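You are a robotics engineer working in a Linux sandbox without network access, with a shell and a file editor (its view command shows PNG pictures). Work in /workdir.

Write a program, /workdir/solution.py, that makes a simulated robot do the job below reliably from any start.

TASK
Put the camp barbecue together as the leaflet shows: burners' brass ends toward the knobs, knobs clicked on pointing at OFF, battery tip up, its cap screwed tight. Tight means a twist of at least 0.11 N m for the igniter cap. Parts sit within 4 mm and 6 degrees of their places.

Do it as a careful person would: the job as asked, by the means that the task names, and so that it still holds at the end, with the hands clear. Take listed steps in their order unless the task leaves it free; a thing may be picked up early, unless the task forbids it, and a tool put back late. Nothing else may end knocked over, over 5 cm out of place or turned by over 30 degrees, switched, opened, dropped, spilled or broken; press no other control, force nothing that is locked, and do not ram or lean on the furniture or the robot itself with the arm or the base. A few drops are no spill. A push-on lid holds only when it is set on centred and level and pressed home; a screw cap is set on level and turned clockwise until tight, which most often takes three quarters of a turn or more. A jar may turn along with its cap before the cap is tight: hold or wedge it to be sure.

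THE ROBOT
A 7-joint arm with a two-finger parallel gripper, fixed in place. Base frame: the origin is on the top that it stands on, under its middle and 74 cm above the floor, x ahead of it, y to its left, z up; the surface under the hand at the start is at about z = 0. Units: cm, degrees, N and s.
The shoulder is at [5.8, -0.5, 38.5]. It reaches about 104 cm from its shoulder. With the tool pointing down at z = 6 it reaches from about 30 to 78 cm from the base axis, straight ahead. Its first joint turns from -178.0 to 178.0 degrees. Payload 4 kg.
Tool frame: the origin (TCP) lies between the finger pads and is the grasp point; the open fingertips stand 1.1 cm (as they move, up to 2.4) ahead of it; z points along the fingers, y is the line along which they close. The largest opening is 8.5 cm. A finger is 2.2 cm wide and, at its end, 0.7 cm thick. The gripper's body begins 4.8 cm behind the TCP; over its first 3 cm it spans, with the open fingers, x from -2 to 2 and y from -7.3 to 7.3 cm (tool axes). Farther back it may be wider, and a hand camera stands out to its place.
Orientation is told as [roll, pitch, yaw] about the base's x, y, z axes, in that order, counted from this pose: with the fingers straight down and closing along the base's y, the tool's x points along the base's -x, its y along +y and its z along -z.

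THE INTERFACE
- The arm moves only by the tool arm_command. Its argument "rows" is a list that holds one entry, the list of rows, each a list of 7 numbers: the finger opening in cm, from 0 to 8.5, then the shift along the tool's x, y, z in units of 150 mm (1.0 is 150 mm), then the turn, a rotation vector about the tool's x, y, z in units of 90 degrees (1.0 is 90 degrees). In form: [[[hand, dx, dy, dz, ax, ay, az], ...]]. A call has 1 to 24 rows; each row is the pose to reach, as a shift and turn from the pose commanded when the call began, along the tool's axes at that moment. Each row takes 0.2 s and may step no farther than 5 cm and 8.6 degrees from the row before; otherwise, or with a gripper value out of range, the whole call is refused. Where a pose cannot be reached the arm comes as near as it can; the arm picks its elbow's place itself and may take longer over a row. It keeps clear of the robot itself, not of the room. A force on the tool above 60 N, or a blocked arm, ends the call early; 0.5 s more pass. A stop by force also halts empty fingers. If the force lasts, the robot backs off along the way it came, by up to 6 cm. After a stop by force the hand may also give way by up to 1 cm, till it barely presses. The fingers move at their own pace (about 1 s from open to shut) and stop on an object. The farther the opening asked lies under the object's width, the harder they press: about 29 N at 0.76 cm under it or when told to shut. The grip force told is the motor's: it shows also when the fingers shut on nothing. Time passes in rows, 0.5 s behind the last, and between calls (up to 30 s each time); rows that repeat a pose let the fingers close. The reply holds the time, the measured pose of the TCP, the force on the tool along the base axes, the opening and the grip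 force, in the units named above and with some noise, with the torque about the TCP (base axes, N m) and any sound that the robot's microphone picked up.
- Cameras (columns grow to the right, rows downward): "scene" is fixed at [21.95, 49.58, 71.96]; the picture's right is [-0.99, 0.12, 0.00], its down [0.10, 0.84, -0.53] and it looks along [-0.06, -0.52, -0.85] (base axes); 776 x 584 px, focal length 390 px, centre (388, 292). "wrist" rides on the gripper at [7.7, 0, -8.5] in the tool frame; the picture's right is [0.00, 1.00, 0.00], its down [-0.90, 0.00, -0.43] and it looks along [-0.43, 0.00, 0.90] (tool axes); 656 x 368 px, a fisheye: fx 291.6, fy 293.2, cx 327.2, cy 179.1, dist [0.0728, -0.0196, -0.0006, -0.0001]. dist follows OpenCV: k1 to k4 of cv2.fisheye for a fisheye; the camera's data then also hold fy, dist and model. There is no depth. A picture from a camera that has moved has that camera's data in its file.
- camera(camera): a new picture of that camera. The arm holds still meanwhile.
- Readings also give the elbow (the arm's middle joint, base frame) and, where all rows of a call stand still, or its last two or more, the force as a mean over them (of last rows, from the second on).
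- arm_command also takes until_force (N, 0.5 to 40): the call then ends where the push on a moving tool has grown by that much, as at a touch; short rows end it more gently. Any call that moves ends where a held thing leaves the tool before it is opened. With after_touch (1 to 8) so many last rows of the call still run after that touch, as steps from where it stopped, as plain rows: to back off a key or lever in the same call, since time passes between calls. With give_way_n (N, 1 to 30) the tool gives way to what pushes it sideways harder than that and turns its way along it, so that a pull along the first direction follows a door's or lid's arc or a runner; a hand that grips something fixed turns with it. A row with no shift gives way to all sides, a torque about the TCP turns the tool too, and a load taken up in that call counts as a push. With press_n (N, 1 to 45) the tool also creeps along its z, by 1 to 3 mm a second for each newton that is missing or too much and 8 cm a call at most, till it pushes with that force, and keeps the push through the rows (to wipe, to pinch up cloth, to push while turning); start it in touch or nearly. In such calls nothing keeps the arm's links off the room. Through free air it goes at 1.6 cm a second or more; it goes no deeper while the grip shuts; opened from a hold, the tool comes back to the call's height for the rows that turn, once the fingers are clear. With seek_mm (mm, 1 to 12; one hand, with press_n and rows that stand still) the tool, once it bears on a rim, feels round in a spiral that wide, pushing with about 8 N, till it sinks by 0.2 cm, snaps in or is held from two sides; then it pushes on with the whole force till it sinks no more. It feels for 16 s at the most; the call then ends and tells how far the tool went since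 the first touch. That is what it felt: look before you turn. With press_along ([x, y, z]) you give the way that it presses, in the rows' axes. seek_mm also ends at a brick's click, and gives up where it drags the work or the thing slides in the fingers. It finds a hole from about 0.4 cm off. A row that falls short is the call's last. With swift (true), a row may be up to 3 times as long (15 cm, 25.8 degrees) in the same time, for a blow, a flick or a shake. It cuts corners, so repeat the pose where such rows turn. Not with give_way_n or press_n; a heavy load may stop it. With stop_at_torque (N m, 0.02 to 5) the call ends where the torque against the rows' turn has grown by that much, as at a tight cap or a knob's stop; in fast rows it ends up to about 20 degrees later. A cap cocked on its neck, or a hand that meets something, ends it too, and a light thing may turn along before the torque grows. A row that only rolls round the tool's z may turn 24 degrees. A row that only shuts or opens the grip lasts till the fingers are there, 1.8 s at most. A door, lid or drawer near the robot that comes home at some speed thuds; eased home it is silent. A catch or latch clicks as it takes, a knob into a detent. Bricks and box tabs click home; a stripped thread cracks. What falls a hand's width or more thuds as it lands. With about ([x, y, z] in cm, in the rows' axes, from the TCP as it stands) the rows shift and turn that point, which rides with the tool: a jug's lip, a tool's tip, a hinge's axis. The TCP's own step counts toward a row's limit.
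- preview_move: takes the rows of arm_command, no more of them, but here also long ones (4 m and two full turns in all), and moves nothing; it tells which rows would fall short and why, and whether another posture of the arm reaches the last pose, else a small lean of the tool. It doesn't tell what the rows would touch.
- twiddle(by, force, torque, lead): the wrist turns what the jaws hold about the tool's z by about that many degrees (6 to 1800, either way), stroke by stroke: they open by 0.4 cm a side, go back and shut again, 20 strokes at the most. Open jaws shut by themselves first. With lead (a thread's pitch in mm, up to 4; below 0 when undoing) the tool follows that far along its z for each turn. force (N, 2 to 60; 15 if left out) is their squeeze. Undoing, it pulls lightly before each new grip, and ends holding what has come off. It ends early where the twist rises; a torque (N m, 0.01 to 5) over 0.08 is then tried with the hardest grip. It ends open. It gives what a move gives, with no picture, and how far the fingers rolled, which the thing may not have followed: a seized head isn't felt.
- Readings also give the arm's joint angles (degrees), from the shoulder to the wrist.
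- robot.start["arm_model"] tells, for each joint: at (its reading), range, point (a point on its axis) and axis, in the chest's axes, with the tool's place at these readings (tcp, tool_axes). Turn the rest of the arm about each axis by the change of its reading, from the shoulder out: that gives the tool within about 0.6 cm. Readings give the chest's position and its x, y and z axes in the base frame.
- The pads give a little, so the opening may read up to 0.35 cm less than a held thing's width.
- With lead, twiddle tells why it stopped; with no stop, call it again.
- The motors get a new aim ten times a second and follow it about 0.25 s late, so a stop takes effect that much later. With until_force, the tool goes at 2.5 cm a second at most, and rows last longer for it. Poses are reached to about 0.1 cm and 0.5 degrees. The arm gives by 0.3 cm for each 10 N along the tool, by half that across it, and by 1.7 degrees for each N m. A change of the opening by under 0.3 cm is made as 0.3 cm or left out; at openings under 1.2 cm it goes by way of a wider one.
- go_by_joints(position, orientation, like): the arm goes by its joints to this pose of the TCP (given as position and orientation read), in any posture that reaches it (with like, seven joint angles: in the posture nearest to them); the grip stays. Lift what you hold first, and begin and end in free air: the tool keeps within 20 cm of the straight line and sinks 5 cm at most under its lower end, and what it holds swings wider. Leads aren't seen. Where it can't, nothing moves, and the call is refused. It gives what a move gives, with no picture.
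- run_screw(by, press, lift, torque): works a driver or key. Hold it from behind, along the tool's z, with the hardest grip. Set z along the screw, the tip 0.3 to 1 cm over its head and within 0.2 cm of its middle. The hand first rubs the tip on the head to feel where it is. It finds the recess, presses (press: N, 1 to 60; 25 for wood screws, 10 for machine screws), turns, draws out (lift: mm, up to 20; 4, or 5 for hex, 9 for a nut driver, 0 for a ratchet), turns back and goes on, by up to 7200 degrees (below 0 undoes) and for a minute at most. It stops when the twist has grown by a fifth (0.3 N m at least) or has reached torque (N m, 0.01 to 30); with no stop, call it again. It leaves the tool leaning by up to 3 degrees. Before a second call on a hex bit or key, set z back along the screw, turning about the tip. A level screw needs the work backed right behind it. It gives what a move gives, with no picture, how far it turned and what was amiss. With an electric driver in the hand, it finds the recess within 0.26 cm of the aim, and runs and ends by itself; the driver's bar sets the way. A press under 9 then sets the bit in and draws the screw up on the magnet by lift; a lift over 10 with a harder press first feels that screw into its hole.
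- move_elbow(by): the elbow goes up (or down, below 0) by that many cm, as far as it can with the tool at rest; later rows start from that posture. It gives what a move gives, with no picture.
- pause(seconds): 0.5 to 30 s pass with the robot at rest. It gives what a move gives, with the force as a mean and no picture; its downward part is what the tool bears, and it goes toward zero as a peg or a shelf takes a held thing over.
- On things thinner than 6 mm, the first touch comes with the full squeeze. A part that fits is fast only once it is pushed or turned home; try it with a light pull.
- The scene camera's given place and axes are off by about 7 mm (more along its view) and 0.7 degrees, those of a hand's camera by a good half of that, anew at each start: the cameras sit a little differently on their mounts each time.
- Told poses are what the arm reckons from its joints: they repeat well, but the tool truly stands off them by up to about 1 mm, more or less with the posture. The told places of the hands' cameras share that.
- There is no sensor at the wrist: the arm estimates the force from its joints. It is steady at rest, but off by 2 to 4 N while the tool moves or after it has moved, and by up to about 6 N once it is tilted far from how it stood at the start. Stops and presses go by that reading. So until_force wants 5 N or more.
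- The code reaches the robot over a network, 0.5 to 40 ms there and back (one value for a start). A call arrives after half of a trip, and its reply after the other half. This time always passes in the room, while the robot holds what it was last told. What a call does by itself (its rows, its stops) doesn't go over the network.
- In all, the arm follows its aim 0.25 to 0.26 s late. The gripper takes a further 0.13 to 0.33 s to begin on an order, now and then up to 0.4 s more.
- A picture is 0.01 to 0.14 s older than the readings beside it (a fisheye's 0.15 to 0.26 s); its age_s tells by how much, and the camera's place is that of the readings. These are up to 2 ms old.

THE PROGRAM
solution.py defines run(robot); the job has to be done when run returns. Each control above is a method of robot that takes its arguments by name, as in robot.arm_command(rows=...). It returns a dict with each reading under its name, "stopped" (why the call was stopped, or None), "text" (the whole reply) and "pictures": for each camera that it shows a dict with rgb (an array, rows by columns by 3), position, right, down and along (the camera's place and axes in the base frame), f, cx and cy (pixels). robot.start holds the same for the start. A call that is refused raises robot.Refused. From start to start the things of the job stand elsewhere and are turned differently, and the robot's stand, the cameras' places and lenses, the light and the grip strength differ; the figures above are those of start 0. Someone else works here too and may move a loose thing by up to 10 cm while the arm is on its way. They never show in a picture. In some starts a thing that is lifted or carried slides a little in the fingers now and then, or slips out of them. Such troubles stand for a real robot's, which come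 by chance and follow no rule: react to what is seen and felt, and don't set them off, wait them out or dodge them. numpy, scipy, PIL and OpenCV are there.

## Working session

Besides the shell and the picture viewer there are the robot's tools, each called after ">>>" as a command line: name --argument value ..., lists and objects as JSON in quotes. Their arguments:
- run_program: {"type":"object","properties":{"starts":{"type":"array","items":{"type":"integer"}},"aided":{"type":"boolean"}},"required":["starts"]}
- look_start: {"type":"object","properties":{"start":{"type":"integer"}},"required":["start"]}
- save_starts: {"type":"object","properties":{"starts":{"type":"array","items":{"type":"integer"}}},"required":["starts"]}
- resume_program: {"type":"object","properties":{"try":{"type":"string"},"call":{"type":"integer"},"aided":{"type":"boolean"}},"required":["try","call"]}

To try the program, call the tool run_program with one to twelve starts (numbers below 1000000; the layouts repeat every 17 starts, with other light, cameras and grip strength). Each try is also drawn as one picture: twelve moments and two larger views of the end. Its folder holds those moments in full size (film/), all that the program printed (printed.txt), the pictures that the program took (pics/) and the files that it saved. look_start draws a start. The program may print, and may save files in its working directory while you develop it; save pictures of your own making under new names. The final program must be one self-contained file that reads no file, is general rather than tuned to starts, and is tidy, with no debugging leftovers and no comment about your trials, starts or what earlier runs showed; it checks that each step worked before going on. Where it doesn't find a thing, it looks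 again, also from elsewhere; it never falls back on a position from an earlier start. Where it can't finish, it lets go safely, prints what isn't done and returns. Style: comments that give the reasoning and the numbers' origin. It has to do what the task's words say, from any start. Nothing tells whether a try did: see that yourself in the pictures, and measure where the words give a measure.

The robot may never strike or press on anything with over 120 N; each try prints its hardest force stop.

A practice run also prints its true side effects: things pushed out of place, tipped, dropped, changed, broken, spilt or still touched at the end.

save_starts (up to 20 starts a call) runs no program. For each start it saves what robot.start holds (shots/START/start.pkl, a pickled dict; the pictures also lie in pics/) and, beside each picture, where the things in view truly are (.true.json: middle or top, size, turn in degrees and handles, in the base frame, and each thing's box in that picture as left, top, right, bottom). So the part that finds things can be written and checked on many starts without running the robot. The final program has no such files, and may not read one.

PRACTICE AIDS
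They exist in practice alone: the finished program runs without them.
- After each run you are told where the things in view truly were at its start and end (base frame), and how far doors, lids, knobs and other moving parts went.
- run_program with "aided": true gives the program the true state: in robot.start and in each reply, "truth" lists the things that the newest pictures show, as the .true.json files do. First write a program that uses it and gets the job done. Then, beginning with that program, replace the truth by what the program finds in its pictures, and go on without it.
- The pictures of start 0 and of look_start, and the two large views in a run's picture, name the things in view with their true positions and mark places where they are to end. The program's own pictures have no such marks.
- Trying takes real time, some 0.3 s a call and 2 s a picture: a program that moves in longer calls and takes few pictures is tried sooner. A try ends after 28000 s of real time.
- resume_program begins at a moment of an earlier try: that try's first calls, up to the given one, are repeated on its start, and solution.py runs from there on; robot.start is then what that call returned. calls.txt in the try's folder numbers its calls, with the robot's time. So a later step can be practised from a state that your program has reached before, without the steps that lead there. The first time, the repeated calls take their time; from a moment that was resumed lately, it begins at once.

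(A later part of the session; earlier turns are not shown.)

```bash
cd /workdir; cat src/d_kinds.py src/e_arm.py
```

```text
# ----------------------------------------------------------------------------------------------
# The parts: how each is recognised, how it may be held, and where it belongs.
# ----------------------------------------------------------------------------------------------

ROUND = range(0, 360, 30)
STEEPEST = 56  # a tool that leans more than this has its wrist on the table
# How far a part may be off in the grip, along and about the tool's axes. The pads centre it and
# square it up. A small one is half hidden by the fingers: a picture only tells how far it sank.
LONG_PLAY = [0.5, 0.05, 0.5, 1, 3, 0.5]
SMALL_PLAY = [0.03, 0.01, 0.3, 0.01, 0.5, 0.01]


@dataclasses.dataclass(eq=False)
class Grasp:
    cost: float  # weighed against the hand's room in cm
    pose: np.ndarray  # of the tool, in the part's frame
    width: float  # of the part between the pads
    opening: float  # of the fingers as they come
    release: float  # and as they go
    play: list
    firm: bool = True  # else the part may turn as the fingers shut
    rest: int = 0  # the best of the kind's rests that it can be laid down in
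    laid: np.ndarray = dataclasses.field(default_factory=SAME.copy)  # the part's pose for that

    def lowest(self, tool):
        """The height of the hand's lowest corner, open or shut."""
        return min(shape.lowest(tool) for shape in (hand(self.width), hand(round(self.opening, 1)), WRIST))

    def suits(self, pose):
        """Whether the table leaves room for this grasp on a part in that pose."""
        return tilt(pose @ self.pose) > 180 - STEEPEST and self.lowest(pose @ self.pose) > 0.05


def grasps(tip, width, openings, release, yaws=(90, -90), pitches=(0,), spots=((0, 0),), cost=0.0,
           play=LONG_PLAY):
    """Grasps from above. `tip` is the height of the fingers' lowest corner; a pitch turns the tool
    about the closing line. Upright, central and wide open is best."""
    return [Grasp(cost + abs(pitch) / 100 + abs(y) / 20 + (yaw < 0) / 100 + (openings[0] - opening) / 4,
                  shift(x, y, tip + cos(pitch) + 1.1 * abs(sin(pitch))) @ spin(z=yaw) @ spin(y=pitch)
                  @ DOWN @ shift(z=1 - fingertip(width)), width, opening, release, play)
            for yaw in yaws for pitch in pitches for x, y in spots for opening in openings]


def pinches(corners, turns, bites, spots=(0,)):
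    """Grasps for a fallen part: from above once it is turned so, `bites` cm past where the pads meet it."""
    found = []
    for turn in turns:
        points = apply(turn, corners)
        sides = (points[side * points[:, 0] > np.max(side * points[:, 0]) - 0.03] for side in (-1, 1))
        left, right = ((side.min(axis=0) + side.max(axis=0)) / 2 for side in sides)
        (width, _, step), (x, y, z) = right - left, (right + left) / 2
        if abs(step) < 0.7 * width:  # else the pads would slide off
            found += [dataclasses.replace(grasp, pose=inv(turn) @ shift(x, y, z) @ grasp.pose, firm=False)
                      for bite in bites
                      for grasp in grasps(-bite - abs(step) / 2, round(width, 1), (width + 1.3, width + 0.7), width + 1,
                                          pitches=(0, 15, -15, 30, -30, 40, -40, 50, -50), spots=[(0, y) for y in spots],
                                          cost=(bites[0] - bite) / 2 + abs(step) / width)]
    return found


def wood_round(x, y):
    return [patch("wood", 0.8, [s * x], np.linspace(1 - y, y - 1, 8)) for s in (1, -1)] + [
        patch("wood", 0.8, np.linspace(1.3 - x, x - 1.3, 4), (-y, y))]


@dataclasses.dataclass(eq=False)
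class Kind:
    name: str
    shape: Shape
    probes: list  # the colours on and round it, as it stands on the table
    # The lowest scores that are believed; each lies between those of true finds and of false ones.
    least: float  # of the probes
    sure: float  # of a hunt; a close look is asked for half of it
    grasps: list  # for taking it to its seat
    pinches: list  # for taking it up when it has fallen
    rests: list  # ways to lay it down, each a list of turns: upright, then those that lead there
    give: float  # how far from upright it can be let go: half the angle at which it would tip
    turns: tuple = (0,)  # the yaws that leave it looking the same
    drop: float = 0.0  # how far over its seat the fingers may be stopped; the walls then guide it

    def rescues(self):
        """The pinches that fit round the part, each with the best way to lay it down."""
        fitting = (self.laying(grasp) for grasp in self.pinches
                   if gap(Thing(WRIST, grasp.pose), Thing(self.shape, SAME)) > 0.5)
        return sorted((grasp for grasp in fitting if grasp), key=lambda grasp: grasp.cost)

    def laying(self, grasp):
        for rest, turns in enumerate([[SAME], *self.rests]):
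            turn = max(turns, key=lambda turn: tilt(turn @ grasp.pose))
            axis = unit(np.cross((turn @ grasp.pose)[:3, 2], [0, 0, -1]))
            give = 0 if rest else self.give
            for angle in np.arange(0, give + 1, 5):
                laid = self.shape.grounded(spin(*axis * angle) @ turn @ shift(*-self.shape.middle))
                fall = max(0.1 - grasp.lowest(laid @ grasp.pose), 0)  # where the hand would meet the table
                if tilt(laid @ grasp.pose) > 180 - STEEPEST and fall <= give / 35:
                    cost = grasp.cost + 2 * rest + angle / 50 + fall / 2 + (180 - tilt(laid @ grasp.pose)) / 100
                    return dataclasses.replace(grasp, cost=cost, rest=rest, laid=shift(z=fall) @ laid)
        return None

    def sequels(self, grasp):
        """The best few grasps that get the part further once this one has laid it down."""
        better = [other for other in self.rescues if other.rest < grasp.rest] or self.grasps[:1]
        return list(itertools.islice((other for other in better if other.suits(grasp.laid)), 4))


ALONG = [(0, 0), (0, 2), (0, -2)]
LENGTHWISE = (0, 3, -3, 6, -6)
ANY_ROLL = [spin(y=roll) for roll in range(0, 360, 15)]
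ON_END = [spin(x=90), spin(x=-90)]
ON_SIDE = [spin(x=90) @ spin(z=yaw) for yaw in range(0, 360, 15)]
UPRIGHT = [spin(z=yaw) for yaw in range(0, 180, 15)]
UPSIDE_DOWN = [spin(x=180) @ turn for turn in UPRIGHT]

BURNERS = Kind(
    "burner", TUBE,
    [patch("white", 1.2, (-0.6, 0.6), np.linspace(-4.5, 6.8, 10)),
     patch("brass", 1.2, (-0.5, 0.5), (-6.8, -5.9)), *wood_round(1.8, 8)], 0.72, 0.42,
    grasps(0.25, 2.2, (3.5, 2.9), 3.0, pitches=(0, 15, -15, 30, -30), spots=ALONG),
    pinches(TUBE.corners, ANY_ROLL, (0.6, 0.25), LENGTHWISE),
    rests=[ON_END, [spin(y=180)], [spin(y=90), spin(y=-90)]], give=15)
GUARDS = Kind(
    "flame guard", GUARD,
    [*(patch("grey", 1.2, (s * 0.6, s * 1.7), np.linspace(-7.6, 7.6, 9)) for s in (1, -1)),
     *wood_round(2.9, 8.9)], 0.86, 0.27,
    grasps(0.15, 4.4, (5.6, 5.1), 5.2, pitches=(0, 15, -15, 30, -30), spots=ALONG),
    pinches(GUARD.corners, ANY_ROLL, (0.9, 0.45, 0), LENGTHWISE)
    + [grasp for wall in GUARD.prisms[::2] for grasp in pinches(wall.corners, [spin(y=180)], [0.2], LENGTHWISE)],
    rests=[ON_END, [spin(y=180)]], give=30, turns=(0, 180))
# The griddle is wider than the hand opens, so it is taken by a wall.
GRIDDLES = Kind(
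    "griddle", GRIDDLE,
    [patch("dark", 0.8, np.linspace(-3.8, 3.8, 7), np.linspace(-8.2, 8.2, 9)), *wood_round(5.4, 9.6)], 0.9, 0.4,
    grasps(0.45, 0.3, (1.9, 1.3), 1.0, pitches=(0, 8, -8, 16, -16), spots=[(4.22, 0), (-4.22, 0)]),
    [grasp for wall in GRIDDLE.prisms[1:3] for grasp in pinches(wall.corners, [SAME], [0.5], (0, 3, -3))],
    rests=[], give=10, turns=(0, 180))
# A grate is taken round its three middle bars.
GRATES = Kind(
    "grate", GRATE,
    [patch("dark", 0.8, BARS * np.arange(-2, 3), np.linspace(-8.4, 8.4, 9)),
     patch("wood", 0.5, BARS * np.arange(-1.5, 2), np.linspace(-7, 7, 8)), *wood_round(5.2, 9.6)], 0.78, 0.4,
    grasps(0.12, 4.64, [5.3], 5.3, pitches=(0, 8, -8, 16, -16, 24, -24)),
    [grasp for grasp in pinches(Shape(*GRATE.prisms[1:4]).corners, [SAME], [0.35], (0, 3, -3)) if grasp.opening < 5.5],
    rests=[], give=10, turns=(0, 180))
BATTERIES = Kind(
    "battery", BATTERY,
    [ring("blue", 0.2, 0.2), ring("grey", 0.4, 0.2), ring("grey", 4.8, 0.3), ring("wood", 2.5, 2)], 0.66, 0.38,
    grasps(2.7, 1.36, [3.0], 2.4, yaws=ROUND, pitches=(0, 15, -15, 30), play=SMALL_PLAY)
    + grasps(3.2, 1.36, [2.6], 2.4, yaws=range(0, 360, 6), pitches=range(30, 56, 5), play=SMALL_PLAY),
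    pinches(BATTERY.corners, ON_SIDE, [0.55], (0, -1)) + pinches(BATTERY.prisms[0].corners, UPSIDE_DOWN, [0.8]),
    rests=[ON_SIDE], give=0, turns=ROUND, drop=1.1)
CAPS = Kind(
    "igniter cap", CAP, [ring("red", 2.7, 0.4), ring("dark", 2.7, 1.2), ring("wood", 1.2, 2.5)], 0.68, 0.45,
    grasps(0.9, 2.96, (4.4, 3.8), 4.4, yaws=ROUND, play=SMALL_PLAY),
    pinches(CAP.corners, ON_SIDE + UPRIGHT + UPSIDE_DOWN, [1.1]),
    rests=[ON_SIDE], give=20, turns=ROUND)
# A knob is taken by its blade, which the pads square up; failing that, round its base.
KNOBS = Kind(
    "knob", KNOB,
    [ring("dark", 0.8, 1.3), patch("white", 2.7, [0], (0.6, 0.9, 1.2)), ring("wood", 1.2, 2.5)], 0.75, 0.45,
    grasps(1.25, 1.2, [2.6], 2.2, pitches=(0, 12, -12, 24, -24), play=SMALL_PLAY)
    + grasps(0.2, 3.38, [4.6], 4.2, yaws=range(0, 360, 45), pitches=(0, 12), cost=0.4,
             play=[0.1, 0.1, 0.3, 0.01, 0.5, 10]),
    pinches(KNOB.corners, ON_SIDE + UPSIDE_DOWN, [1.2]) + pinches(KNOB.corners, UPRIGHT, [0.4]),
    rests=[ON_SIDE], give=35)

# The leaflet's steps, with each part's seat in the barbecue's frame.
STEPS = ([(BURNERS, shift(x, 0, 4.4)) for x in BAYS]
         + [(GUARDS, shift(x, 0, 6.6)) for x in BAYS]
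         + [(GRIDDLES, shift(-9.05, 0, 9.2)), (GRATES, shift(0, 0, 9.2)), (GRATES, shift(9.05, 0, 9.2))]
         + [(BATTERIES, shift(*WELL, 6.8)), (CAPS, shift(*WELL, 10.3))]
         + [(KNOBS, shift(*at, 9.8)) for at in STEMS])

BARBECUE_PROBES = [
    patch("red", 9.7, np.linspace(-12.5, 12.5, 11), (-15.5, -13, -10.7)),
    patch("dark", 9.7, np.linspace(-8, 8, 5), np.linspace(-5, 5, 4)),
    ("red", 10.4, np.array([(x, y) for x in (-13.8, 13.8) for y in np.linspace(-9, 9, 7)]
                           + [(x, 9.3) for x in np.linspace(-12, 12, 9)]))]
LEAFLET_PROBES = [
    patch("white", 0.7, np.linspace(-20, 20, 21), [-9.3]), patch("wood", 0, np.linspace(-20, 20, 21), [-10.4]),
    patch("white", 1.5, (-20.4, 20.4), [-8.9]), patch("wood", 1.5, (-21.7, 21.7), [-8.9]),
    patch("white", 9, (-20.3, 20.3), [-5.2])]


# ----------------------------------------------------------------------------------------------
# The arm.
# ----------------------------------------------------------------------------------------------

class Setback(Exception):
    """A step did not go as planned: the program looks afresh and tries again."""


class FellShort(Setback):
    """A joint met its stop, or the arm kept clear of its stand."""


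class Arm:
    """Moves the tool to poses in the base frame; `aim` is the pose that was last commanded."""

    def __init__(self, robot):
        self.robot = robot
        model, chest = robot.start["arm_model"], robot.start["chest position"]
        self.home_joints = np.array(model["at"])
        self.limits = np.array(model["range"])[:, 1] - [15, 5, 105, 0, 15, 12, 15]
        self.pivots, self.axes = np.add(model["point"], chest), unit(np.array(model["axis"]))
        self.home = shift(*np.add(model["tcp"], chest))
        self.home[:3, :3] = Rotation.from_matrix(np.transpose(model["tool_axes"])).as_matrix()
        self.wrist = [0, 0, -np.linalg.norm(self.home[:3, 3] - self.pivots[5])]  # in the tool frame
        self.sounds = ""
        self.note(robot.start)
        self.aim, self.opening = self.pose, WIDEST

    def note(self, reply):
        self.reply, self.width = reply, reply["width"]
        self.sounds += str(reply.get("heard", ""))
        turn = Rotation.from_euler("xyz", reply["orientation"], degrees=True)
        self.pose = shift(*reply["position"]) @ spin(*turn.as_rotvec(degrees=True)) @ DOWN
        return reply["stopped"]

    def forward(self, joints):
        """The tool's pose at these joint angles, and each joint's pivot and axis."""
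        pose, pivots, axes = SAME, [], []
        for pivot, axis, angle in zip(self.pivots, self.axes, joints - self.home_joints):
            pivots.append(apply(pose, pivot))
            axes.append(pose[:3, :3] @ axis)
            pose = pose @ about(pivot, spin(*axis * angle))
        return pose @ self.home, np.array(pivots), np.array(axes)

    def outward(self, pose):
        """The level direction from the first joint to a pose."""
        return unit((pose[:3, 3] - self.pivots[0]) * [1, 1, 0])

    def drawn_in(self, pose):
        """The pose, shifted level until the arm is neither quite stretched nor quite folded."""
        x, y, z = apply(pose, self.wrist) - self.pivots[1]
        # Upper arm and forearm are 42 and 31.5 cm long, and the elbow bends by 140 degrees at most.
        least, most = np.sqrt(np.maximum(np.square([27, 72.5]) - z ** 2, 0))
        scale = np.clip(np.hypot(x, y), least, most) / np.hypot(x, y) - 1
        return shift(scale * x, scale * y) @ pose

    def joints_for(self, pose):
        """Joint angles for a pose with the elbow up, or None where it is out of easy reach."""
        if apart(self.drawn_in(pose), pose) > 0:
            return None
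        x, y, _ = self.outward(pose @ shift(*self.wrist))
        bearing = np.degrees(np.arctan2(y, x))
        joints = np.array([bearing, 35, 0, 85, 0, 60, wrap(heading(pose) - bearing + 180)])
        for _ in range(40):
            joints = np.clip(joints, -self.limits, self.limits)
            tool, pivots, axes = self.forward(joints)
            error = np.r_[pose[:3, 3] - tool[:3, 3], 20 * np.radians(turn_of(pose @ inv(tool)))]
            if np.linalg.norm(error) < 0.1:
                return joints
            slopes = np.vstack([np.cross(axes, tool[:3, 3] - pivots).T, 20 * axes.T])
            # The upper arm twists only where the others cannot do it; a joint at its limit stays.
            eased = slopes * [1, 1, 0.05, 1, 1, 1, 1] * (np.abs(joints) < self.limits)
            step = np.degrees(eased.T @ np.linalg.solve(slopes @ eased.T + 0.2 * np.eye(6), error))
            joints += step * 20 / max(20, np.abs(step).max())
        return None

    def reaches(self, *poses):
        return all(self.joints_for(pose) is not None for pose in poses)

    def leaned(self, pose, angle):
        """The pose with its fingers swung away from the robot, which lengthens the reach."""
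        return about(pose[:3, 3], spin(*np.cross(self.outward(pose), [0, 0, angle]))) @ pose

    def follow(self, poses, step=4.0, hold=0, **options):
        """Goes through the poses, `step` cm a row. Tells whether a touch that was asked for came."""
        path = [self.aim]
        for pose in poses:
            start, leg = path[-1], inv(path[-1]) @ pose
            leg = np.r_[leg[:3, 3], turn_of(leg)]
            count = np.ceil(max(np.linalg.norm(leg[:3]) / step, np.linalg.norm(leg[3:]) / 8, 0.5))
            path += [start @ nudge(leg * (i + 1) / count) for i in range(int(count))]
        path = path[1:] + path[-1:] * hold
        for first in range(0, len(path), 20):  # 20 rows stay under half a turn
            legs = inv(self.aim) @ np.array(path[first:first + 20])
            rows = [[self.opening, *(leg[:3, 3] / 15).tolist(), *(turn_of(leg) / 90).tolist()]
                    for leg in legs]
            stopped = self.note(self.robot.arm_command(rows=[rows], **options))
            self.aim = self.aim @ legs[-1]
            missed = np.linalg.norm(self.aim[:3, 3] - self.pose[:3, 3]) > 1
            if stopped or missed or "press_n" in options:
                self.aim = self.pose
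                if options and "left the tool" not in (stopped or ""):
                    return True
                raise Setback(stopped) if stopped else FellShort("the arm fell short of its aim")
        return False

    def creep(self, poses):
        """Goes where nothing should be in the way. 15 N is well over the force reading's drift."""
        if self.follow(poses, step=0.5, until_force=15):
            raise Setback("something is in the hand's way")

    def rest(self, seconds=0.5):
        self.note(self.robot.pause(seconds=seconds))

    def settle(self, pose):
        """Goes to a pose in free air and takes out the arm's sag under its load."""
        self.follow([pose], step=1.5)
        self.rest()
        if np.linalg.norm(pose[:3, 3] - self.pose[:3, 3]) > 0.05:
            self.aim = self.pose  # rows are relative, so the correction stays in all later moves
            self.follow([pose])

    def press(self, force, **options):
        """Pushes straight down, however the tool leans."""
        self.follow([self.aim], hold=5, press_n=force, press_along=(-self.aim[2, :3]).tolist(), **options)
        if not self.reply["stopped"]:  # the tool goes on pushing, by aiming deeper than it gets
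            self.aim = shift(z=-0.05 * force) @ self.pose

    def grip(self, opening):
        if opening != self.opening:
            self.opening = float(opening)
            self.note(self.robot.arm_command(rows=[[[self.opening, 0, 0, 0, 0, 0, 0]]]))

    def raise_elbow(self):
        """Turning the wrist makes the elbow wander sideways; the plans count on it being up."""
        if abs(self.reply["joint angles"][2]) > 30:
            self.note(self.robot.move_elbow(by=30))

    def sweep(self, goal):
        """Poses on the way to a goal as the joints would take it, so that none meets its stop."""
        first, last = np.array(self.reply["joint angles"]), self.joints_for(goal)
        if last is None:
            raise Setback("a place is out of reach")
        count = int(max(np.abs(last - first).max() / 7, apart(self.aim, goal) / 3.5)) + 1
        return [self.forward(first + (last - first) * i / count)[0] for i in range(1, count)]
```

```bash
cd /workdir; sed -n 1,340p src/f_job.py
```

```text
# ----------------------------------------------------------------------------------------------
# The job.
# ----------------------------------------------------------------------------------------------

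OVERHEAD = 31  # the fingers pass over the leaflet, which at 26.5 cm is the tallest thing around
CLEAR = 21  # they pass over a part that has fallen into the barbecue and sticks up from it
HOVER = 13  # a held part passes over the knobs that are already on, whose tops are at 12.5 cm
BACK = 3.5  # the tool comes and goes this far along its own axis, which frees the fingertips
STRADDLE = 1.3  # fingertips this far apart sit on both slopes of a burner's or a flame guard's back
ROOMY = 0.8  # four times the error of a measured pose: more room makes a grasp no safer
# Where to offer a part to its seat, try after try, in steps of about the seats' play.
FEELERS = [(0, 0), (0, 0), (0, 0.2), (0, -0.2), (0.2, 0), (-0.2, 0), (0, 0.4), (0, -0.4)]
TRIES = 12  # for each step; pulling a part nearer or turning it over takes one, too


@dataclasses.dataclass(eq=False)
class Part:
    kind: Kind
    pose: np.ndarray

    def thing(self, frame=SAME):
        return Thing(self.kind.shape, frame @ self.pose)

    def middle(self):
        return apply(self.pose, self.kind.shape.middle)

    def upright(self):
        """Whether it stands on the table as it should, to twice the error of a hunt."""
        return tilt(self.pose) < 4 and abs(self.pose[2, 3]) < 0.4

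    def on_barbecue(self):
        return self.middle()[2] > 2.6  # on the table, no part's middle is as high

    def among(self, parts):
        return any(part.kind is self.kind and apart(part.pose, self.pose) < 0.7 for part in parts)


class Job:
    def __init__(self, robot):
        self.robot, self.arm = robot, Arm(robot)
        self.mount = MOUNT
        self.barbecue = None  # its pose
        self.chart = None  # of the table
        self.leaflet = []
        self.loose = []  # parts whose poses are known
        self.lost = []  # where the parts were last that the present step misses
        self.leads = []  # where the chart shows something like them
        self.fitted = []  # parts in their seats, with poses in the barbecue's frame
        self.held = None  # the part in the hand, with its pose in the tool frame
        self.grasp = None  # how it is held
        self.source = None  # where the tool took it
        self.tried = []  # the present step's grasps so far; another go prefers another grasp
        self.astray = True  # whether all has to be looked at afresh

    def step(self):
        """The kind of part that comes next, and its seat."""
        return STEPS[min(len(self.fitted), len(STEPS) - 1)]

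    def wanted(self):
        return collections.Counter(kind for kind, _ in STEPS[len(self.fitted):])

    def missing(self):
        return self.wanted() - collections.Counter(part.kind for part in self.loose)

    # Keeping clear.

    def furniture(self):
        things = [Thing(STAND, SAME), *self.leaflet]
        if self.barbecue is not None:  # it stands square on the table
            things += [Thing(BARBECUE, self.barbecue), Thing(BACKGROUND, spin(z=heading(self.barbecue)))]
        return things

    def obstacles(self, but=None):
        fitted = [part.thing(self.barbecue) for part in self.fitted if self.barbecue is not None]
        return self.furniture() + fitted + [part.thing() for part in self.loose if part is not but]

    def room(self, tool, width, held=None, but=None):
        """How near the hand, and what it holds, comes to anything else."""
        moving, things = [Thing(hand(round(width, 1)), tool), Thing(WRIST, tool)], self.obstacles(but)
        if held:
            moving.append(held.thing(tool))
            things.append(Thing(TABLE, SAME))
        return min((gap(one, other) for other in things for one in moving
                    if apart(tool, other.pose) < other.shape.radius + 40), default=3.0)

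    def travel(self, goal, lowest=0.0):
        """Up, across and down again, no higher than it takes to pass everything, by 1.5 cm if it can."""
        arm = self.arm
        sweep = [arm.aim, *arm.sweep(goal), goal]
        slope = np.linspace(arm.aim[2, 3], goal[2, 3], len(sweep))
        for margin, bulge in itertools.product((1.5, 0.3), (0, 12)):  # a wider arc clears the stand
            way = [shift(*bulge * sin(angle) * arm.outward(pose)) @ pose
                   for pose, angle in zip(sweep, np.linspace(0, 180, len(sweep)))]
            for height in np.arange(max(lowest, slope.min()), 48):
                path = [arm.drawn_in(at_height(pose, max(height, z))) for pose, z in zip(way, slope)]
                if all(self.room(pose, arm.width, self.held) > margin for pose in path):
                    arm.follow(path + [goal], step=2 if self.held else 4)
                    return
        raise Setback("there is no free way")

    # Looking.

    def look(self):
        """A picture of the hand camera, taken once the arm has come to rest."""
        arm = self.arm
        arm.rest()
        picture = self.robot.camera(camera="wrist")["pictures"]["wrist"]
        view = View(picture, arm.pose @ self.mount, [Thing(hand(round(arm.width, 1)), arm.pose)])
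        view.screens = [Thing(BARBECUE, self.barbecue)] if self.barbecue is not None else []
        return view

    def look_down(self, pose, lowest=0.0):
        """A list of one view from about this pose, leaned or raised as reach and room ask; or of none."""
        arm = self.arm
        arm.grip(WIDEST)
        for rise, lean in itertools.product((0, 5, 10), (0, 10, -10, 20, -20, 30, 40)):
            tool = arm.leaned(shift(z=rise) @ pose @ DOWN, lean)
            if arm.reaches(tool) and self.room(tool, WIDEST) > 1.6:
                with contextlib.suppress(FellShort):  # a view from near there is as good
                    self.travel(tool, lowest)
                arm.raise_elbow()
                return [self.look()]
        return []

    def spot_barbecue(self):
        """Finds the barbecue to a few centimetres, which is enough to aim the hand camera."""
        picture = self.robot.camera(camera="scene")["pictures"]["scene"]
        pose = np.eye(4)
        pose[:3] = np.transpose([picture[key] for key in ("right", "down", "along", "position")])
        views = [View(picture, pose)]
        for bearing in (0, 40, -40, None):
            chart = Chart(views, shift(45, 0), (55, 70), 1.0)
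            for pose, _ in chart.search(BARBECUE_PROBES, np.arange(0, 360, 6), 15, 0.55):
                return pose
            if bearing is not None:
                views = self.look_down(spin(z=bearing) @ shift(45, 0, 36) @ spin(z=180), OVERHEAD)
        raise Setback("the barbecue is not to be seen")

    def measure_barbecue(self):
        """Views from four sides give both the barbecue's pose and how the camera sits on the hand."""
        if self.barbecue is None:
            self.barbecue = self.spot_barbecue()
        views = []
        for x, y, z, yaw in ((0, -3, 30, -90), (-4, -4, 30, 0), (5, -4, 24, 180), (0, -8, CLEAR, 90)):
            views += self.look_down(self.barbecue @ shift(x, y, z) @ spin(z=yaw), 0 if views else OVERHEAD)
            found = Chart(views, self.barbecue, (32, 32), 0.5).search(
                BARBECUE_PROBES, np.arange(0, 360, 2), 15, 0.5)
            if not found:
                self.barbecue = None
                raise Setback("the barbecue is not where it seemed to be")
            self.barbecue = found[0][0]
        for view in views:
            view.screens = []

        def place(numbers, view):
            return view.pose @ inv(view.pose @ nudge(numbers[3:])) @ slid(self.barbecue, numbers)

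        # The camera does not move on its mount, and the empty barbecue shows the most edges.
        play = np.array([1, 1, 1, 2, 2, 2]) * (1 if self.mount is MOUNT else 0.001)
        numbers, share = fit(TOP, views, place, [2, 2, 3, *play], (16, 12, 8, 5, 3, 2, 2))
        if share < 0.25:  # a true fit meets about half of the edges, a false one a tenth
            raise Setback("the barbecue's edges cannot be made out")
        self.barbecue, self.mount = slid(self.barbecue, numbers), self.mount @ nudge(numbers[3:])

    def recognise(self):
        """What looks like a wanted part on the chart, best first, each with whether it is believed."""
        finds, parts = [], {}
        for kind in self.wanted():
            yaws = [0] if kind.turns is ROUND else np.arange(0, 360 / len(kind.turns), 30 / kind.shape.radius)
            for spot, score in self.chart.search(kind.probes, yaws, 2.5, 0.7 * kind.least):
                points = apply(spot, kind.shape.points[::5])
                views = sorted(self.chart.views,
                               key=lambda view: apart(view.pose, spot) - 100 * view.shows(points).mean())
                numbers, share = fit(kind.shape, views[:3], lambda numbers, _: slid(spot, numbers),
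                                     [1, 1, 0.01 if kind.turns is ROUND else 40], (9, 6, 4, 3, 2))
                finds.append((score > kind.least and share > 0.1, score + share / 4, kind, slid(spot, numbers)))
        for believed, _, kind, pose in sorted(finds, key=lambda find: find[:2], reverse=True):
            # Of two finds that overlap, the weaker one is a misreading of the stronger.
            core = apply(pose, 0.8 * kind.shape.points)
            if not (any(other.kind.shape.spans(apply(inv(other.pose), core)) for other in parts)
                    or any(other.shape.distance(apply(inv(other.pose), core)).min() < 0
                           for other in self.furniture())):
                parts[Part(kind, pose)] = believed
        return parts

    def survey(self, offset):
        """Charts the table and notes the parts on it. What is gone or unsure becomes a lead."""
        views = []
        for x, y in ((26, -2), (52, -22), (26, -24), (0, -24), (-24, -22), (-44, -22), (-36, -6)):
            views += self.look_down(self.barbecue @ shift(x + offset, y + offset / 2, 30) @ spin(z=90))
        for view in views:
            view.blinds += view.screens
        self.chart = Chart(views, self.barbecue @ shift(3, -6), (85, 42), 0.33)
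        for pose, _ in self.chart.search(LEAFLET_PROBES, np.arange(-40, 41, 2), 50, 0.75)[:1]:
            self.leaflet = [Thing(LEAFLET, pose)]
        kind, _ = self.step()
        before = [part for part in self.loose if part.kind is kind]
        upright = [part for part in before if part.upright()]
        self.loose, self.leads = [], []
        for part, believed in self.recognise().items():
            # From afar, a part that has fallen over may pass for an upright one.
            if part.kind is kind and (self.lost or upright != before):
                believed = believed and part.among(upright)
            if believed and self.missing()[part.kind]:
                self.loose.append(part)
            elif part.kind is kind:
                self.leads.append(part.middle())
        for part in before:
            if not (part.upright() and part.among(self.loose)):
                self.lose(part)

    def lose(self, part):
        """Notes the spot under a part, half-way up the tallest place that it may come to lie in."""
        self.lost.append(np.minimum(part.middle(), [np.inf, np.inf, 7.5]))

    def search(self):
        """Hunts for the parts that the step misses. A find counts once the views are centred on it."""
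        def farness(spot):
            return min((np.linalg.norm(spot - other) for other in self.lost), default=0)

        kind, _ = self.step()
        leads = sorted(self.leads, key=farness)
        spots = [spot for spot in leads if farness(spot) < RANGE] + self.lost[::-1] + leads
        spots += [spot + 1.4 * RANGE * np.array([cos(way), sin(way), 0]) for spot in self.lost[-1:] for way in ROUND[::2]]
        visited, doubtful = [], {}
        while spots and self.missing()[kind]:
            spot = spots.pop(0)
            if any(np.linalg.norm(spot - other) < 3 for other in visited):
                continue
            visited.append(spot)
            sureness, part = self.examine(kind, spot)
            if sureness < 0.6 * kind.sure:
                continue
            if np.linalg.norm(part.middle() - spot) > 4:
                spots.insert(0, part.middle())
            elif sureness > kind.sure:
                self.note(part)
            else:
                doubtful[part] = sureness
        if doubtful and self.missing()[kind]:  # the fingers will tell whether it is there
            self.note(max(doubtful, key=doubtful.get))
        if not self.missing()[kind]:
            self.lost = []
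        self.leads = []

    def examine(self, kind, spot):
        """The best find of a part in views from four sides of a spot, and how sure it is."""
        # The hand stays over the stretch of the table that it surveys, and in front of the robot.
        table = spin(z=heading(self.barbecue))
        x, y, z = np.clip(apply(inv(table), spot), (-95, -62, 3), (30, -12, 12))
        above = table @ shift(x, y, z + 15) @ spin(z=CHANCE.uniform(10, 35))
        views = [view for yaw in range(0, 360, 90)  # set off sideways, so that the fingers hide little
                 for view in self.look_down(above @ spin(z=yaw) @ shift(y=6), CLEAR)]
        sureness, pose = hunt(kind.shape, views, spot, self.obstacles()) if views[1:] else (0, SAME)
        return sureness, Part(kind, pose)

    def note(self, part):
        """Notes a part that was hunted for. A long one may have fallen right into its seat."""
        kind, seat = self.step()
        offsets = (inv(self.barbecue @ seat @ spin(z=turn)) @ part.pose for turn in kind.turns)
        if kind.shape.long and any(near(offset, 0.35, 3) for offset in offsets):
            self.fitted.append(Part(kind, seat))
            return
        if kind.shape.lowest(part.pose) < 0.6:  # height is what the views tell least well
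            part.pose = kind.shape.grounded(part.pose)
        if part.upright():
            part.pose = shift(*part.pose[:2, 3]) @ spin(z=heading(part.pose))
        self.loose.append(part)

    def remeasure(self, part):
        """A last look at an upright part from just over it: someone may have moved it."""
        kind, view, finds = part.kind, self.look(), []
        # Several beginnings, lest the outline settle on the next facet.
        for aside, reaches in itertools.product((0, 0.3, -0.3), [(20, 14, 9, 6, 4, 3, 2), (3, 3, 3, 2)]):
            pose = part.pose @ shift(aside)
            numbers, share = fit(kind.shape, [view], lambda numbers, _: slid(pose, numbers),
                                 [1, 1, 0.01 if kind.turns is ROUND else 20], reaches)
            finds.append((share, slid(pose, numbers)))
        _, pose = max(finds, key=lambda find: find[0])
        if apart(pose, part.pose) > 1 or confirms(view, kind.shape, pose) < 0.5 * kind.sure:
            raise Setback(f"the {kind.name} is no longer where it lay")
        part.pose = pose

    def measure_held(self, view):
        tool, held, shape = self.arm.pose, self.held, self.held.kind.shape
        if not self.holds():
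            raise Setback(f"the {held.kind.name} has slipped")
        numbers, _ = fit(shape, [view], lambda numbers, _: tool @ nudge(numbers) @ held.pose,
                         self.grasp.play, (32, 24, 14, 8, 5, 3, 2)[0 if shape.long else 2:])
        if shape.long and confirms(view, shape, tool @ nudge(numbers) @ held.pose) < 0.13:  # a third of usual
            raise Setback(f"the {held.kind.name} does not sit in the fingers as it should")
        held.pose = nudge(numbers) @ held.pose

    def track_barbecue(self, view):
        """Seen in one picture with the held part, the arm's own error drops out."""
        view.screens = [self.held.thing(self.arm.pose)] + [part.thing(self.barbecue) for part in self.fitted]
        numbers, _ = fit(TOP, [view], lambda numbers, _: slid(self.barbecue, numbers), [0.1] * 3, (8, 5, 3, 2))
        # Half of the usual share, which is less once the griddle hides the rim.
        if confirms(view, TOP, slid(self.barbecue, numbers)) < (0.2 if self.wanted()[GRIDDLES] else 0.1):
            raise Setback("the barbecue has moved")
        return slid(self.barbecue, numbers)

    def check_seat(self):
        """Looks at the part that was let go last. If it is not in its seat, it is hunted for."""
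        part = self.fitted[-1]
        kind, seat = part.kind, self.barbecue @ part.pose @ shift(z=-THREAD * (part.kind is CAPS))
        yaw = np.copysign(90, wrap(heading(self.arm.aim) - heading(seat)))
        views = self.look_down(at_height(seat, CLEAR) @ spin(z=yaw))
        if not views:
            raise Setback(f"the {kind.name}'s seat cannot be looked at")
        numbers, share = fit(kind.shape, views, lambda numbers, _: seat @ nudge(numbers), [0.5, 0.5, 0.3, 2, 2, 10])
        # Even a flame guard, dark in the dark firebox, shows twice the least share. A small part is
        # centred by its socket, but one view tells its place less well.
        least, off = (0.05, 0.4) if kind.shape.long else (0.15, 0.7)
        if share > least and near(nudge(numbers), off, 5):
            self.lost = []
            return
        self.fitted.pop()
        self.search()
        if self.missing()[kind]:
            raise Setback(f"the {kind.name} is not to be seen in its seat")

    # Planning.

    def reaches(self, *tools):
        """A tool that leans far keeps its wrist from the table's ends: what stands there is not known."""
        wrists = [apply(inv(self.barbecue) @ tool, self.arm.wrist) for tool in tools if tilt(tool) < 145]
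        return all(abs(x) < 62 for x, _, _ in wrists) and self.arm.reaches(*tools)

    def access(self, part, pose, grasp, least=0.1):
        """The hand's room in taking a part that lies in this pose; 0 if it is under `least`."""
        tool, room = pose @ grasp.pose, ROOMY
        if least >= ROOMY or not grasp.suits(pose):
            return 0
        way = [tool] + [shift(z=z) @ tool @ shift(z=-BACK) for z in (0, 4, 8)]
        for step in way:
            if room > least:
                room = min(room, self.room(step, grasp.opening, but=part))
        return room if room > least and self.reaches(way[0], way[-1]) else 0
```

```bash
cd /workdir; sed -n 340,664p src/f_job.py
```

```text
    def plan(self, parts, grasps, placing):
        """Which part to take, how to hold it and where to put it: roomy first, then upright."""
        best, plan, patience = -np.inf, None, 200  # placing may take a second for each grasp
        for grasp, part in itertools.product(sorted(grasps, key=lambda grasp: grasp.cost), parts):
            repeats = sum(near(inv(grasp.pose) @ other.pose, 1.5, 20) for other in self.tried)
            cost = grasp.cost + 0.3 * repeats
            room = patience and self.access(part, part.pose, grasp, max(best + cost, 0.1))
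            place = placing(part, grasp) if room else None
            patience -= bool(room)
            if place is not None and room - cost - tilt(place) / 40 > best:
                best, plan = room - cost - tilt(place) / 40, (part, grasp, place)
        return plan

    def seating(self, seat, part, grasp):
        """The pose, in the barbecue's frame, in which to lower a part so that the hand has room.

        Beside a wall the part is rolled a little away from it and settles when it is let go."""
        def awkwardness(turn):
            if part.kind.turns is ROUND:  # the camera to the front, where it sees most
                return abs(wrap(heading(spin(z=turn) @ grasp.pose) - 90))
            return abs(wrap(heading(self.barbecue) + turn - heading(part.pose)))

        rolls = (0, 3, 6, 9, 12) if part.kind.shape.long else [0]
        for roll, turn in itertools.product(rolls, sorted(part.kind.turns, key=awkwardness)):
            place = seat @ part.kind.shape.grounded(spin(y=-np.sign(seat[0, 3]) * roll) @ spin(z=turn))
            tool = shift(z=part.kind.drop) @ self.barbecue @ place @ grasp.pose
            if (all(self.room(shift(z=z) @ tool, grasp.release, but=part) > 0.2 for z in (0, 2, 4))
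                    and self.arm.reaches(tool)):
                return place
        return None

    def clearing(self, part, grasp):
        """A bare spot on the table to lay a part on, and from which a better grasp can take it."""
        shape, sequels = part.kind.shape, part.kind.sequels(grasp)
        spots = apply(self.chart.frame, self.chart.grid[::6, ::6].reshape(-1, 3))
        # The arm leans the tool most freely at the middle of its reach.
        remote = np.abs(np.linalg.norm(spots, axis=1) - 50) / 4 + np.linalg.norm(spots - self.barbecue[:3, 3], axis=1) / 15
        options = []
        for yaw in ROUND if sequels else ():
            outline = apply(spin(z=yaw) @ grasp.laid, shape.points[::len(shape.points) // 40])
            turning = abs(wrap(yaw + heading(grasp.laid @ grasp.pose) - heading(part.pose @ grasp.pose)))
            bare = self.chart.bare(spots[:, None] + outline).min(axis=1)
            merit = np.where(bare > 1, np.minimum(bare, 6) - remote - turning / 180, -np.inf)
            while merit.max() > -8 and sum(option[1] == yaw for option in options) < 5:
                options.append((merit.max(), yaw, spots[merit.argmax()]))
                merit[np.linalg.norm(spots - spots[merit.argmax()], axis=1) < 5] = -np.inf
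        for _, yaw, point in sorted(options, key=lambda option: -option[0]):
            laid = shift(*point) @ spin(z=yaw) @ grasp.laid
            if (all(gap(Thing(shape, laid), other) > 1.5 for other in self.obstacles(but=part))
                    and self.access(part, laid, grasp, 0.7)
                    and any(self.access(part, laid, other, 0.7) for other in sequels)):
                return shift(*point) @ spin(z=yaw)
        return None

    def way_up(self, tool):
        """How to lift the held part: straight up, or first drawn aside, as from under a handle."""
        def tightness(leg):
            poses = [shift(*leg * share) @ tool for share in (0.3, 0.6, 1)]
            poses += [shift(z=z) @ poses[-1] for z in (1, 2.5, 4, 6, 8)]
            return sum(max(0.25 - self.room(pose, self.arm.width, self.held), 0) for pose in poses)

        leg = np.array([0, 0, 1.0])
        if tightness(leg) > 0:
            along = (tool @ self.held.pose)[:3, 1]
            ways = [along, -along, -tool[:3, 2], *((cos(way), sin(way), rise) for way in ROUND for rise in (0.1, 0.7))]
            legs = [leg] + [far * unit(np.array(way)) for way in ways for far in (2.5, 5)]
            leg = min(legs, key=lambda leg: tightness(leg) + np.linalg.norm(leg[:2]) / 8)
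        return [shift(*leg) @ tool, shift(*leg) @ shift(z=BACK - 1) @ tool]

    def landing(self, part):
        """The nearest spot within reach where the part has room whichever way it may turn."""
        disc = Shape(rod(part.kind.shape.radius, (0, 3), sides=12), spacing=2)
        for far, way in itertools.product(range(5, 45, 2), range(0, 360, 10)):
            spot = shift(far * cos(way), far * sin(way)) @ shift(*part.pose[:3, 3])
            if (self.arm.reaches(shift(*2 * self.arm.outward(spot)) @ spot @ spin(z=180) @ DOWN)
                    and apart(spot, SAME) < apart(part.pose, SAME)
                    and all(gap(Thing(disc, spot), other) > 0.3 for other in self.obstacles(but=part))):
                return spot
        raise Setback(f"there is nowhere to pull the {part.kind.name} to")

    # Handling.

    def drag(self, part):
        """Pulls a grate that is too far off for a grasp nearer, with the fingertips between its bars."""
        arm = self.arm
        pull = self.landing(part)[:3, 3] - part.pose[:3, 3]
        across, along, _ = -arm.outward(part.pose) @ part.pose[:3, :3]
        # Where the bars run toward the robot, the fingers straddle one; else they share a slot.
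        straddle = abs(along) > 0.5
        opening = BARS / abs(along) - 0.7 if straddle else 0
        lead = apply(part.pose, (np.sign(across) * BARS * (1 if straddle else 1.5), 5 * along, 0))
        corner = shift(-1.1, 0, fingertip(opening))

        def fingers_at(spot, z):
            """The fingertips' lower edge at a spot, leaning no more than reach asks."""
            x, y, _ = outward = arm.outward(shift(*spot))
            facing = shift(*spot[:2], z) @ spin(z=np.degrees(np.arctan2(-y, -x)))
            for lean in range(10, 56, 5):
                tool = facing @ spin(y=lean) @ DOWN @ inv(corner)
                if arm.reaches(shift(*outward) @ tool):
                    return tool
            raise Setback(f"the {part.kind.name} is out of reach")

        arm.grip(opening)
        self.travel(fingers_at(lead, 4))
        arm.settle(fingers_at(lead, 2))
        arm.follow([fingers_at(lead, 0.3)], step=0.25, until_force=6)
        # Should they have met a bar, 0.4 cm of the arm's give (12 N) drops them into the next slot.
        z = max((arm.pose @ corner)[2, 3] - 0.4, 0.3)
        path = [fingers_at(lead + way, z) for way in np.linspace(0 * pull, pull + 3 * unit(pull), 16)]
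        arm.follow(itertools.takewhile(lambda tool: self.room(tool, opening, but=part) > 1.5, path), step=1)
        arm.follow([shift(z=BACK) @ arm.aim], step=1)
        self.astray = True

    def tug(self, parts):
        """Where the fingers have no room, their tips press on a part and draw it to where there is more."""
        arm, options = self.arm, []
        for part, y, yaw in itertools.product(parts, (0, 5, -5), (90, -90)):
            shape, others = part.kind.shape, self.obstacles(but=part)
            points = apply(part.pose, shape.points[np.abs(shape.points[:, 1] - y * shape.long) < 1.5])
            top = points[points[:, 2] > points[:, 2].max() - 0.1].mean(axis=0)
            tool = shift(*top) @ spin(z=heading(part.pose) + yaw) @ DOWN @ shift(z=-fingertip(STRADDLE))
            for way in ROUND if self.reaches(tool) else ():
                move = shift(2.5 * cos(way), 2.5 * sin(way))
                if ((part.on_barbecue() or self.chart.bare(apply(move @ move, top)) > 1)  # not off the table
                        and all(self.room(pose, STRADDLE, but=part) > 0.2 for pose in (tool, move @ tool))):
                    clear = np.min([other.shape.distance(apply(inv(other.pose) @ move, points)) for other in others], axis=0)
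                    options.append((np.minimum(clear, 3).mean() - abs(y) / 20 + CHANCE.uniform(0, 0.5), tool, move))
        if not options:
            raise Setback(f"there is no room for the fingers at the {parts[0].kind.name}")
        _, tool, move = max(options, key=lambda option: option[0])
        arm.grip(STRADDLE)
        self.travel(shift(z=8) @ tool)
        self.descend(tool, 1, slack=2)
        arm.follow([shift(z=-0.2) @ move @ arm.aim], step=0.5, until_force=20)  # 0.2 cm of give are 7 N
        self.astray = True

    def holds(self):
        slack = 0.17 + 0.05 * self.grasp.width  # the pads give, and a thin thing may sit askew
        return (self.grasp.width - slack if self.grasp.firm else 0.1) < self.arm.width < self.grasp.width + slack

    def take(self, part, grasp):
        arm, self.grasp = self.arm, grasp
        over = part.pose @ grasp.pose @ shift(z=-BACK)
        arm.grip(grasp.opening)
        self.travel(shift(z=8) @ over)
        arm.raise_elbow()
        arm.creep([over])
        if part.upright():
            self.remeasure(part)
        tool = part.pose @ grasp.pose
        arm.settle(tool @ shift(z=-BACK))
        self.source = tool
        self.tried.append(grasp)
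        if self.descend(tool, 0) > 0.3:
            raise Setback(f"the fingers met something on their way to the {part.kind.name}")
        arm.grip(0)
        if not self.holds():
            raise Setback(f"the fingers did not close on the {part.kind.name}")
        # The pads centre the part between them; any other miss of the arm stays in the grip.
        x, _, z = apply(inv(arm.pose), tool[:3, 3])
        self.held = Part(part.kind, shift(x, 0, z) @ inv(grasp.pose))
        self.loose.remove(part)

    def lift(self):
        self.arm.creep(self.way_up(self.arm.aim))

    def descend(self, tool, beyond, slack=0.3):
        """Feels its way to a pose, or `beyond` cm under it. Tells how far above it the tool stopped."""
        arm = self.arm
        for _ in range(2):  # the force reading is rough, so an early stop is tried again
            near = arm.aim[2, 3] < tool[2, 3] + 2
            if near or not arm.follow([shift(z=1.5) @ tool if beyond else tool], step=0.5, until_force=7):
                arm.follow([shift(z=-beyond) @ tool], step=0.2, until_force=6)
            if arm.pose[2, 3] < tool[2, 3] + slack:
                break
        return arm.pose[2, 3] - tool[2, 3]

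    def line_up(self, place):
        """Holds the part over its place and looks at both. Tells where the place is."""
        arm, held = self.arm, self.held
        hover = at_height(self.barbecue @ place, HOVER) @ inv(held.pose)
        # A long part's end is lost against the firebox; it shows well over the deck or the table.
        ahead = shift(*5 * unit(hover[:3, 0] * [1, 1, 0])) @ hover
        self.travel(ahead if held.kind.shape.long and arm.reaches(ahead) else hover, hover[2, 3])
        arm.raise_elbow()
        view = self.look()
        self.measure_held(view)
        return self.track_barbecue(view) @ place

    def lower(self, place):
        """Brings the held part to its seat, where the fingers still hold it."""
        arm, held = self.arm, self.held
        slack = 0.35 + held.kind.drop  # a part that has missed its seat stands 0.4 cm higher or more
        for feeler in FEELERS:
            seat = shift(*self.barbecue[:3, :2] @ feeler) @ self.line_up(place)
            arm.follow([at_height(seat, HOVER) @ inv(held.pose)], step=2)
            arm.settle(at_height(seat, 12 if held.kind is CAPS else 11.3) @ inv(held.pose))
            height = self.descend(seat @ inv(held.pose), 0.8, slack)
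            if self.click_on(height) if held.kind is KNOBS else height < slack:
                return
            arm.follow([at_height(arm.aim @ held.pose, HOVER) @ inv(held.pose)], step=1)
        raise Setback(f"the {held.kind.name} does not go into its seat")

    def click_on(self, height):
        """A knob's bore has next to no play, so it feels for its stem. It snaps on at 15 to 20 N."""
        arm = self.arm
        arm.sounds = ""
        arm.press(22, **({"seek_mm": 5} if height > 0.35 else {}))
        if "snap" not in arm.sounds and (arm.pose @ self.held.pose)[2, 3] < 10.3:
            arm.press(30)
        return "snap" in arm.sounds

    def screw_tight(self):
        """The thread has a 2 mm lead and about three turns; 0.2 N m is well over what is asked."""
        arm = self.arm
        for _ in range(4):
            stopped = arm.note(self.robot.twiddle(by=540, force=20, torque=0.2, lead=2))
            arm.aim, arm.opening = arm.pose, arm.width
            if stopped and "rose to the torque" in stopped:
                return
        raise Setback("the cap does not come tight")

    def let_go(self, opening):
        """Opens and takes the hand up, clear of everything."""
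        arm = self.arm
        arm.grip(opening)
        if self.held:
            self.lose(Part(self.held.kind, arm.pose @ self.held.pose))
        self.held = None
        back = arm.drawn_in(arm.aim @ shift(z=-BACK))
        with contextlib.suppress(FellShort):
            arm.follow([back], step=1)
        with contextlib.suppress(FellShort):
            arm.follow([arm.drawn_in(at_height(back, max(back[2, 3], CLEAR)))])

    def rearrange(self, part, grasp, spot):
        """Turns a fallen part toward upright, or moves a part to where the hand gets at it better."""
        self.take(part, grasp)
        self.lift()
        tool = spot @ grasp.laid @ inv(self.held.pose)
        self.travel(shift(z=BACK) @ tool)
        self.descend(tool, 0.1)
        self.let_go(grasp.release)
        self.search()

    def withdraw(self):
        """Puts a held part back where it came from and takes the hand away."""
        arm = self.arm
        arm.rest(1.5)  # fingers that have lost their part shut in this time
        if self.held and arm.opening == 0 and arm.width > 0.12:
            arm.follow([arm.drawn_in(shift(z=BACK) @ arm.aim)], step=1)
            # A part that has swung round in the fingers may hang down by its whole length.
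            self.travel(shift(z=8) @ self.source @ shift(z=-BACK), 0 if self.holds() else OVERHEAD)
            self.descend(self.source, 0.5)
        self.let_go(min(max(arm.width + 0.8, 1.3), WIDEST))

    # The steps.

    def install(self, kind, seat):
        """One go at bringing a part to its seat; it may only get as far as making the part ready."""
        parts = sorted((part for part in self.loose if part.kind is kind),
                       key=lambda part: apart(part.pose, self.barbecue))
        if not parts and kind is BATTERIES:  # no hunt finds it if it has slipped into its well
            self.fitted.append(Part(kind, seat))
            return
        if not parts:
            raise Setback(f"no {kind.name} is to be seen")
        parts = [part for part in parts if part.on_barbecue()] or parts  # it is in the others' way
        if plan := self.plan(parts, kind.grasps, functools.partial(self.seating, seat)):
            part, grasp, place = plan
            self.take(part, grasp)
            if kind is not CAPS or apart(part.pose, self.barbecue @ seat) > 0.4:  # else its thread has caught
                self.lift()
                self.lower(place)
            if kind is CAPS:
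                self.screw_tight()
            self.fitted.append(Part(kind, seat))
            self.let_go(grasp.release)
        elif kind is GRATES and parts[0].upright() and apart(parts[0].pose, SAME) > 70:
            self.drag(parts[0])
        elif plan := self.plan(parts, kind.rescues, self.clearing):
            self.rearrange(*plan)
        else:
            self.tug(parts)

    def take_stock(self, offset):
        if self.barbecue is not None:
            self.withdraw()
        self.measure_barbecue()
        self.survey(offset)
        self.search()
        self.astray = False

    def manage(self, step):
        """Does a step, looking afresh after each setback. Tells whether it got done."""
        self.tried = []
        for attempt in range(TRIES):
            try:
                if self.astray:
                    self.take_stock((0, 0, 6, -6)[attempt % 4])
                if len(self.fitted) == step:
                    self.install(*self.step())
                if len(self.fitted) > step:
                    self.check_seat()
                if len(self.fitted) > step:
                    return True
            except (Setback, self.robot.Refused) as setback:
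                print(f"Looking again, since {setback}")
                self.astray = True
        return False


def run(robot):
    job = Job(robot)
    done = sum(1 for _ in itertools.takewhile(job.manage, range(len(STEPS))))
    if done == len(STEPS):
        print("The barbecue is put together.")
    else:
        print("Not done: " + ", ".join(kind.name for kind, _ in STEPS[done:]))
    try:
        job.withdraw()
    except (Setback, robot.Refused) as setback:
        print(f"The hand may not be clear, since {setback}")
```

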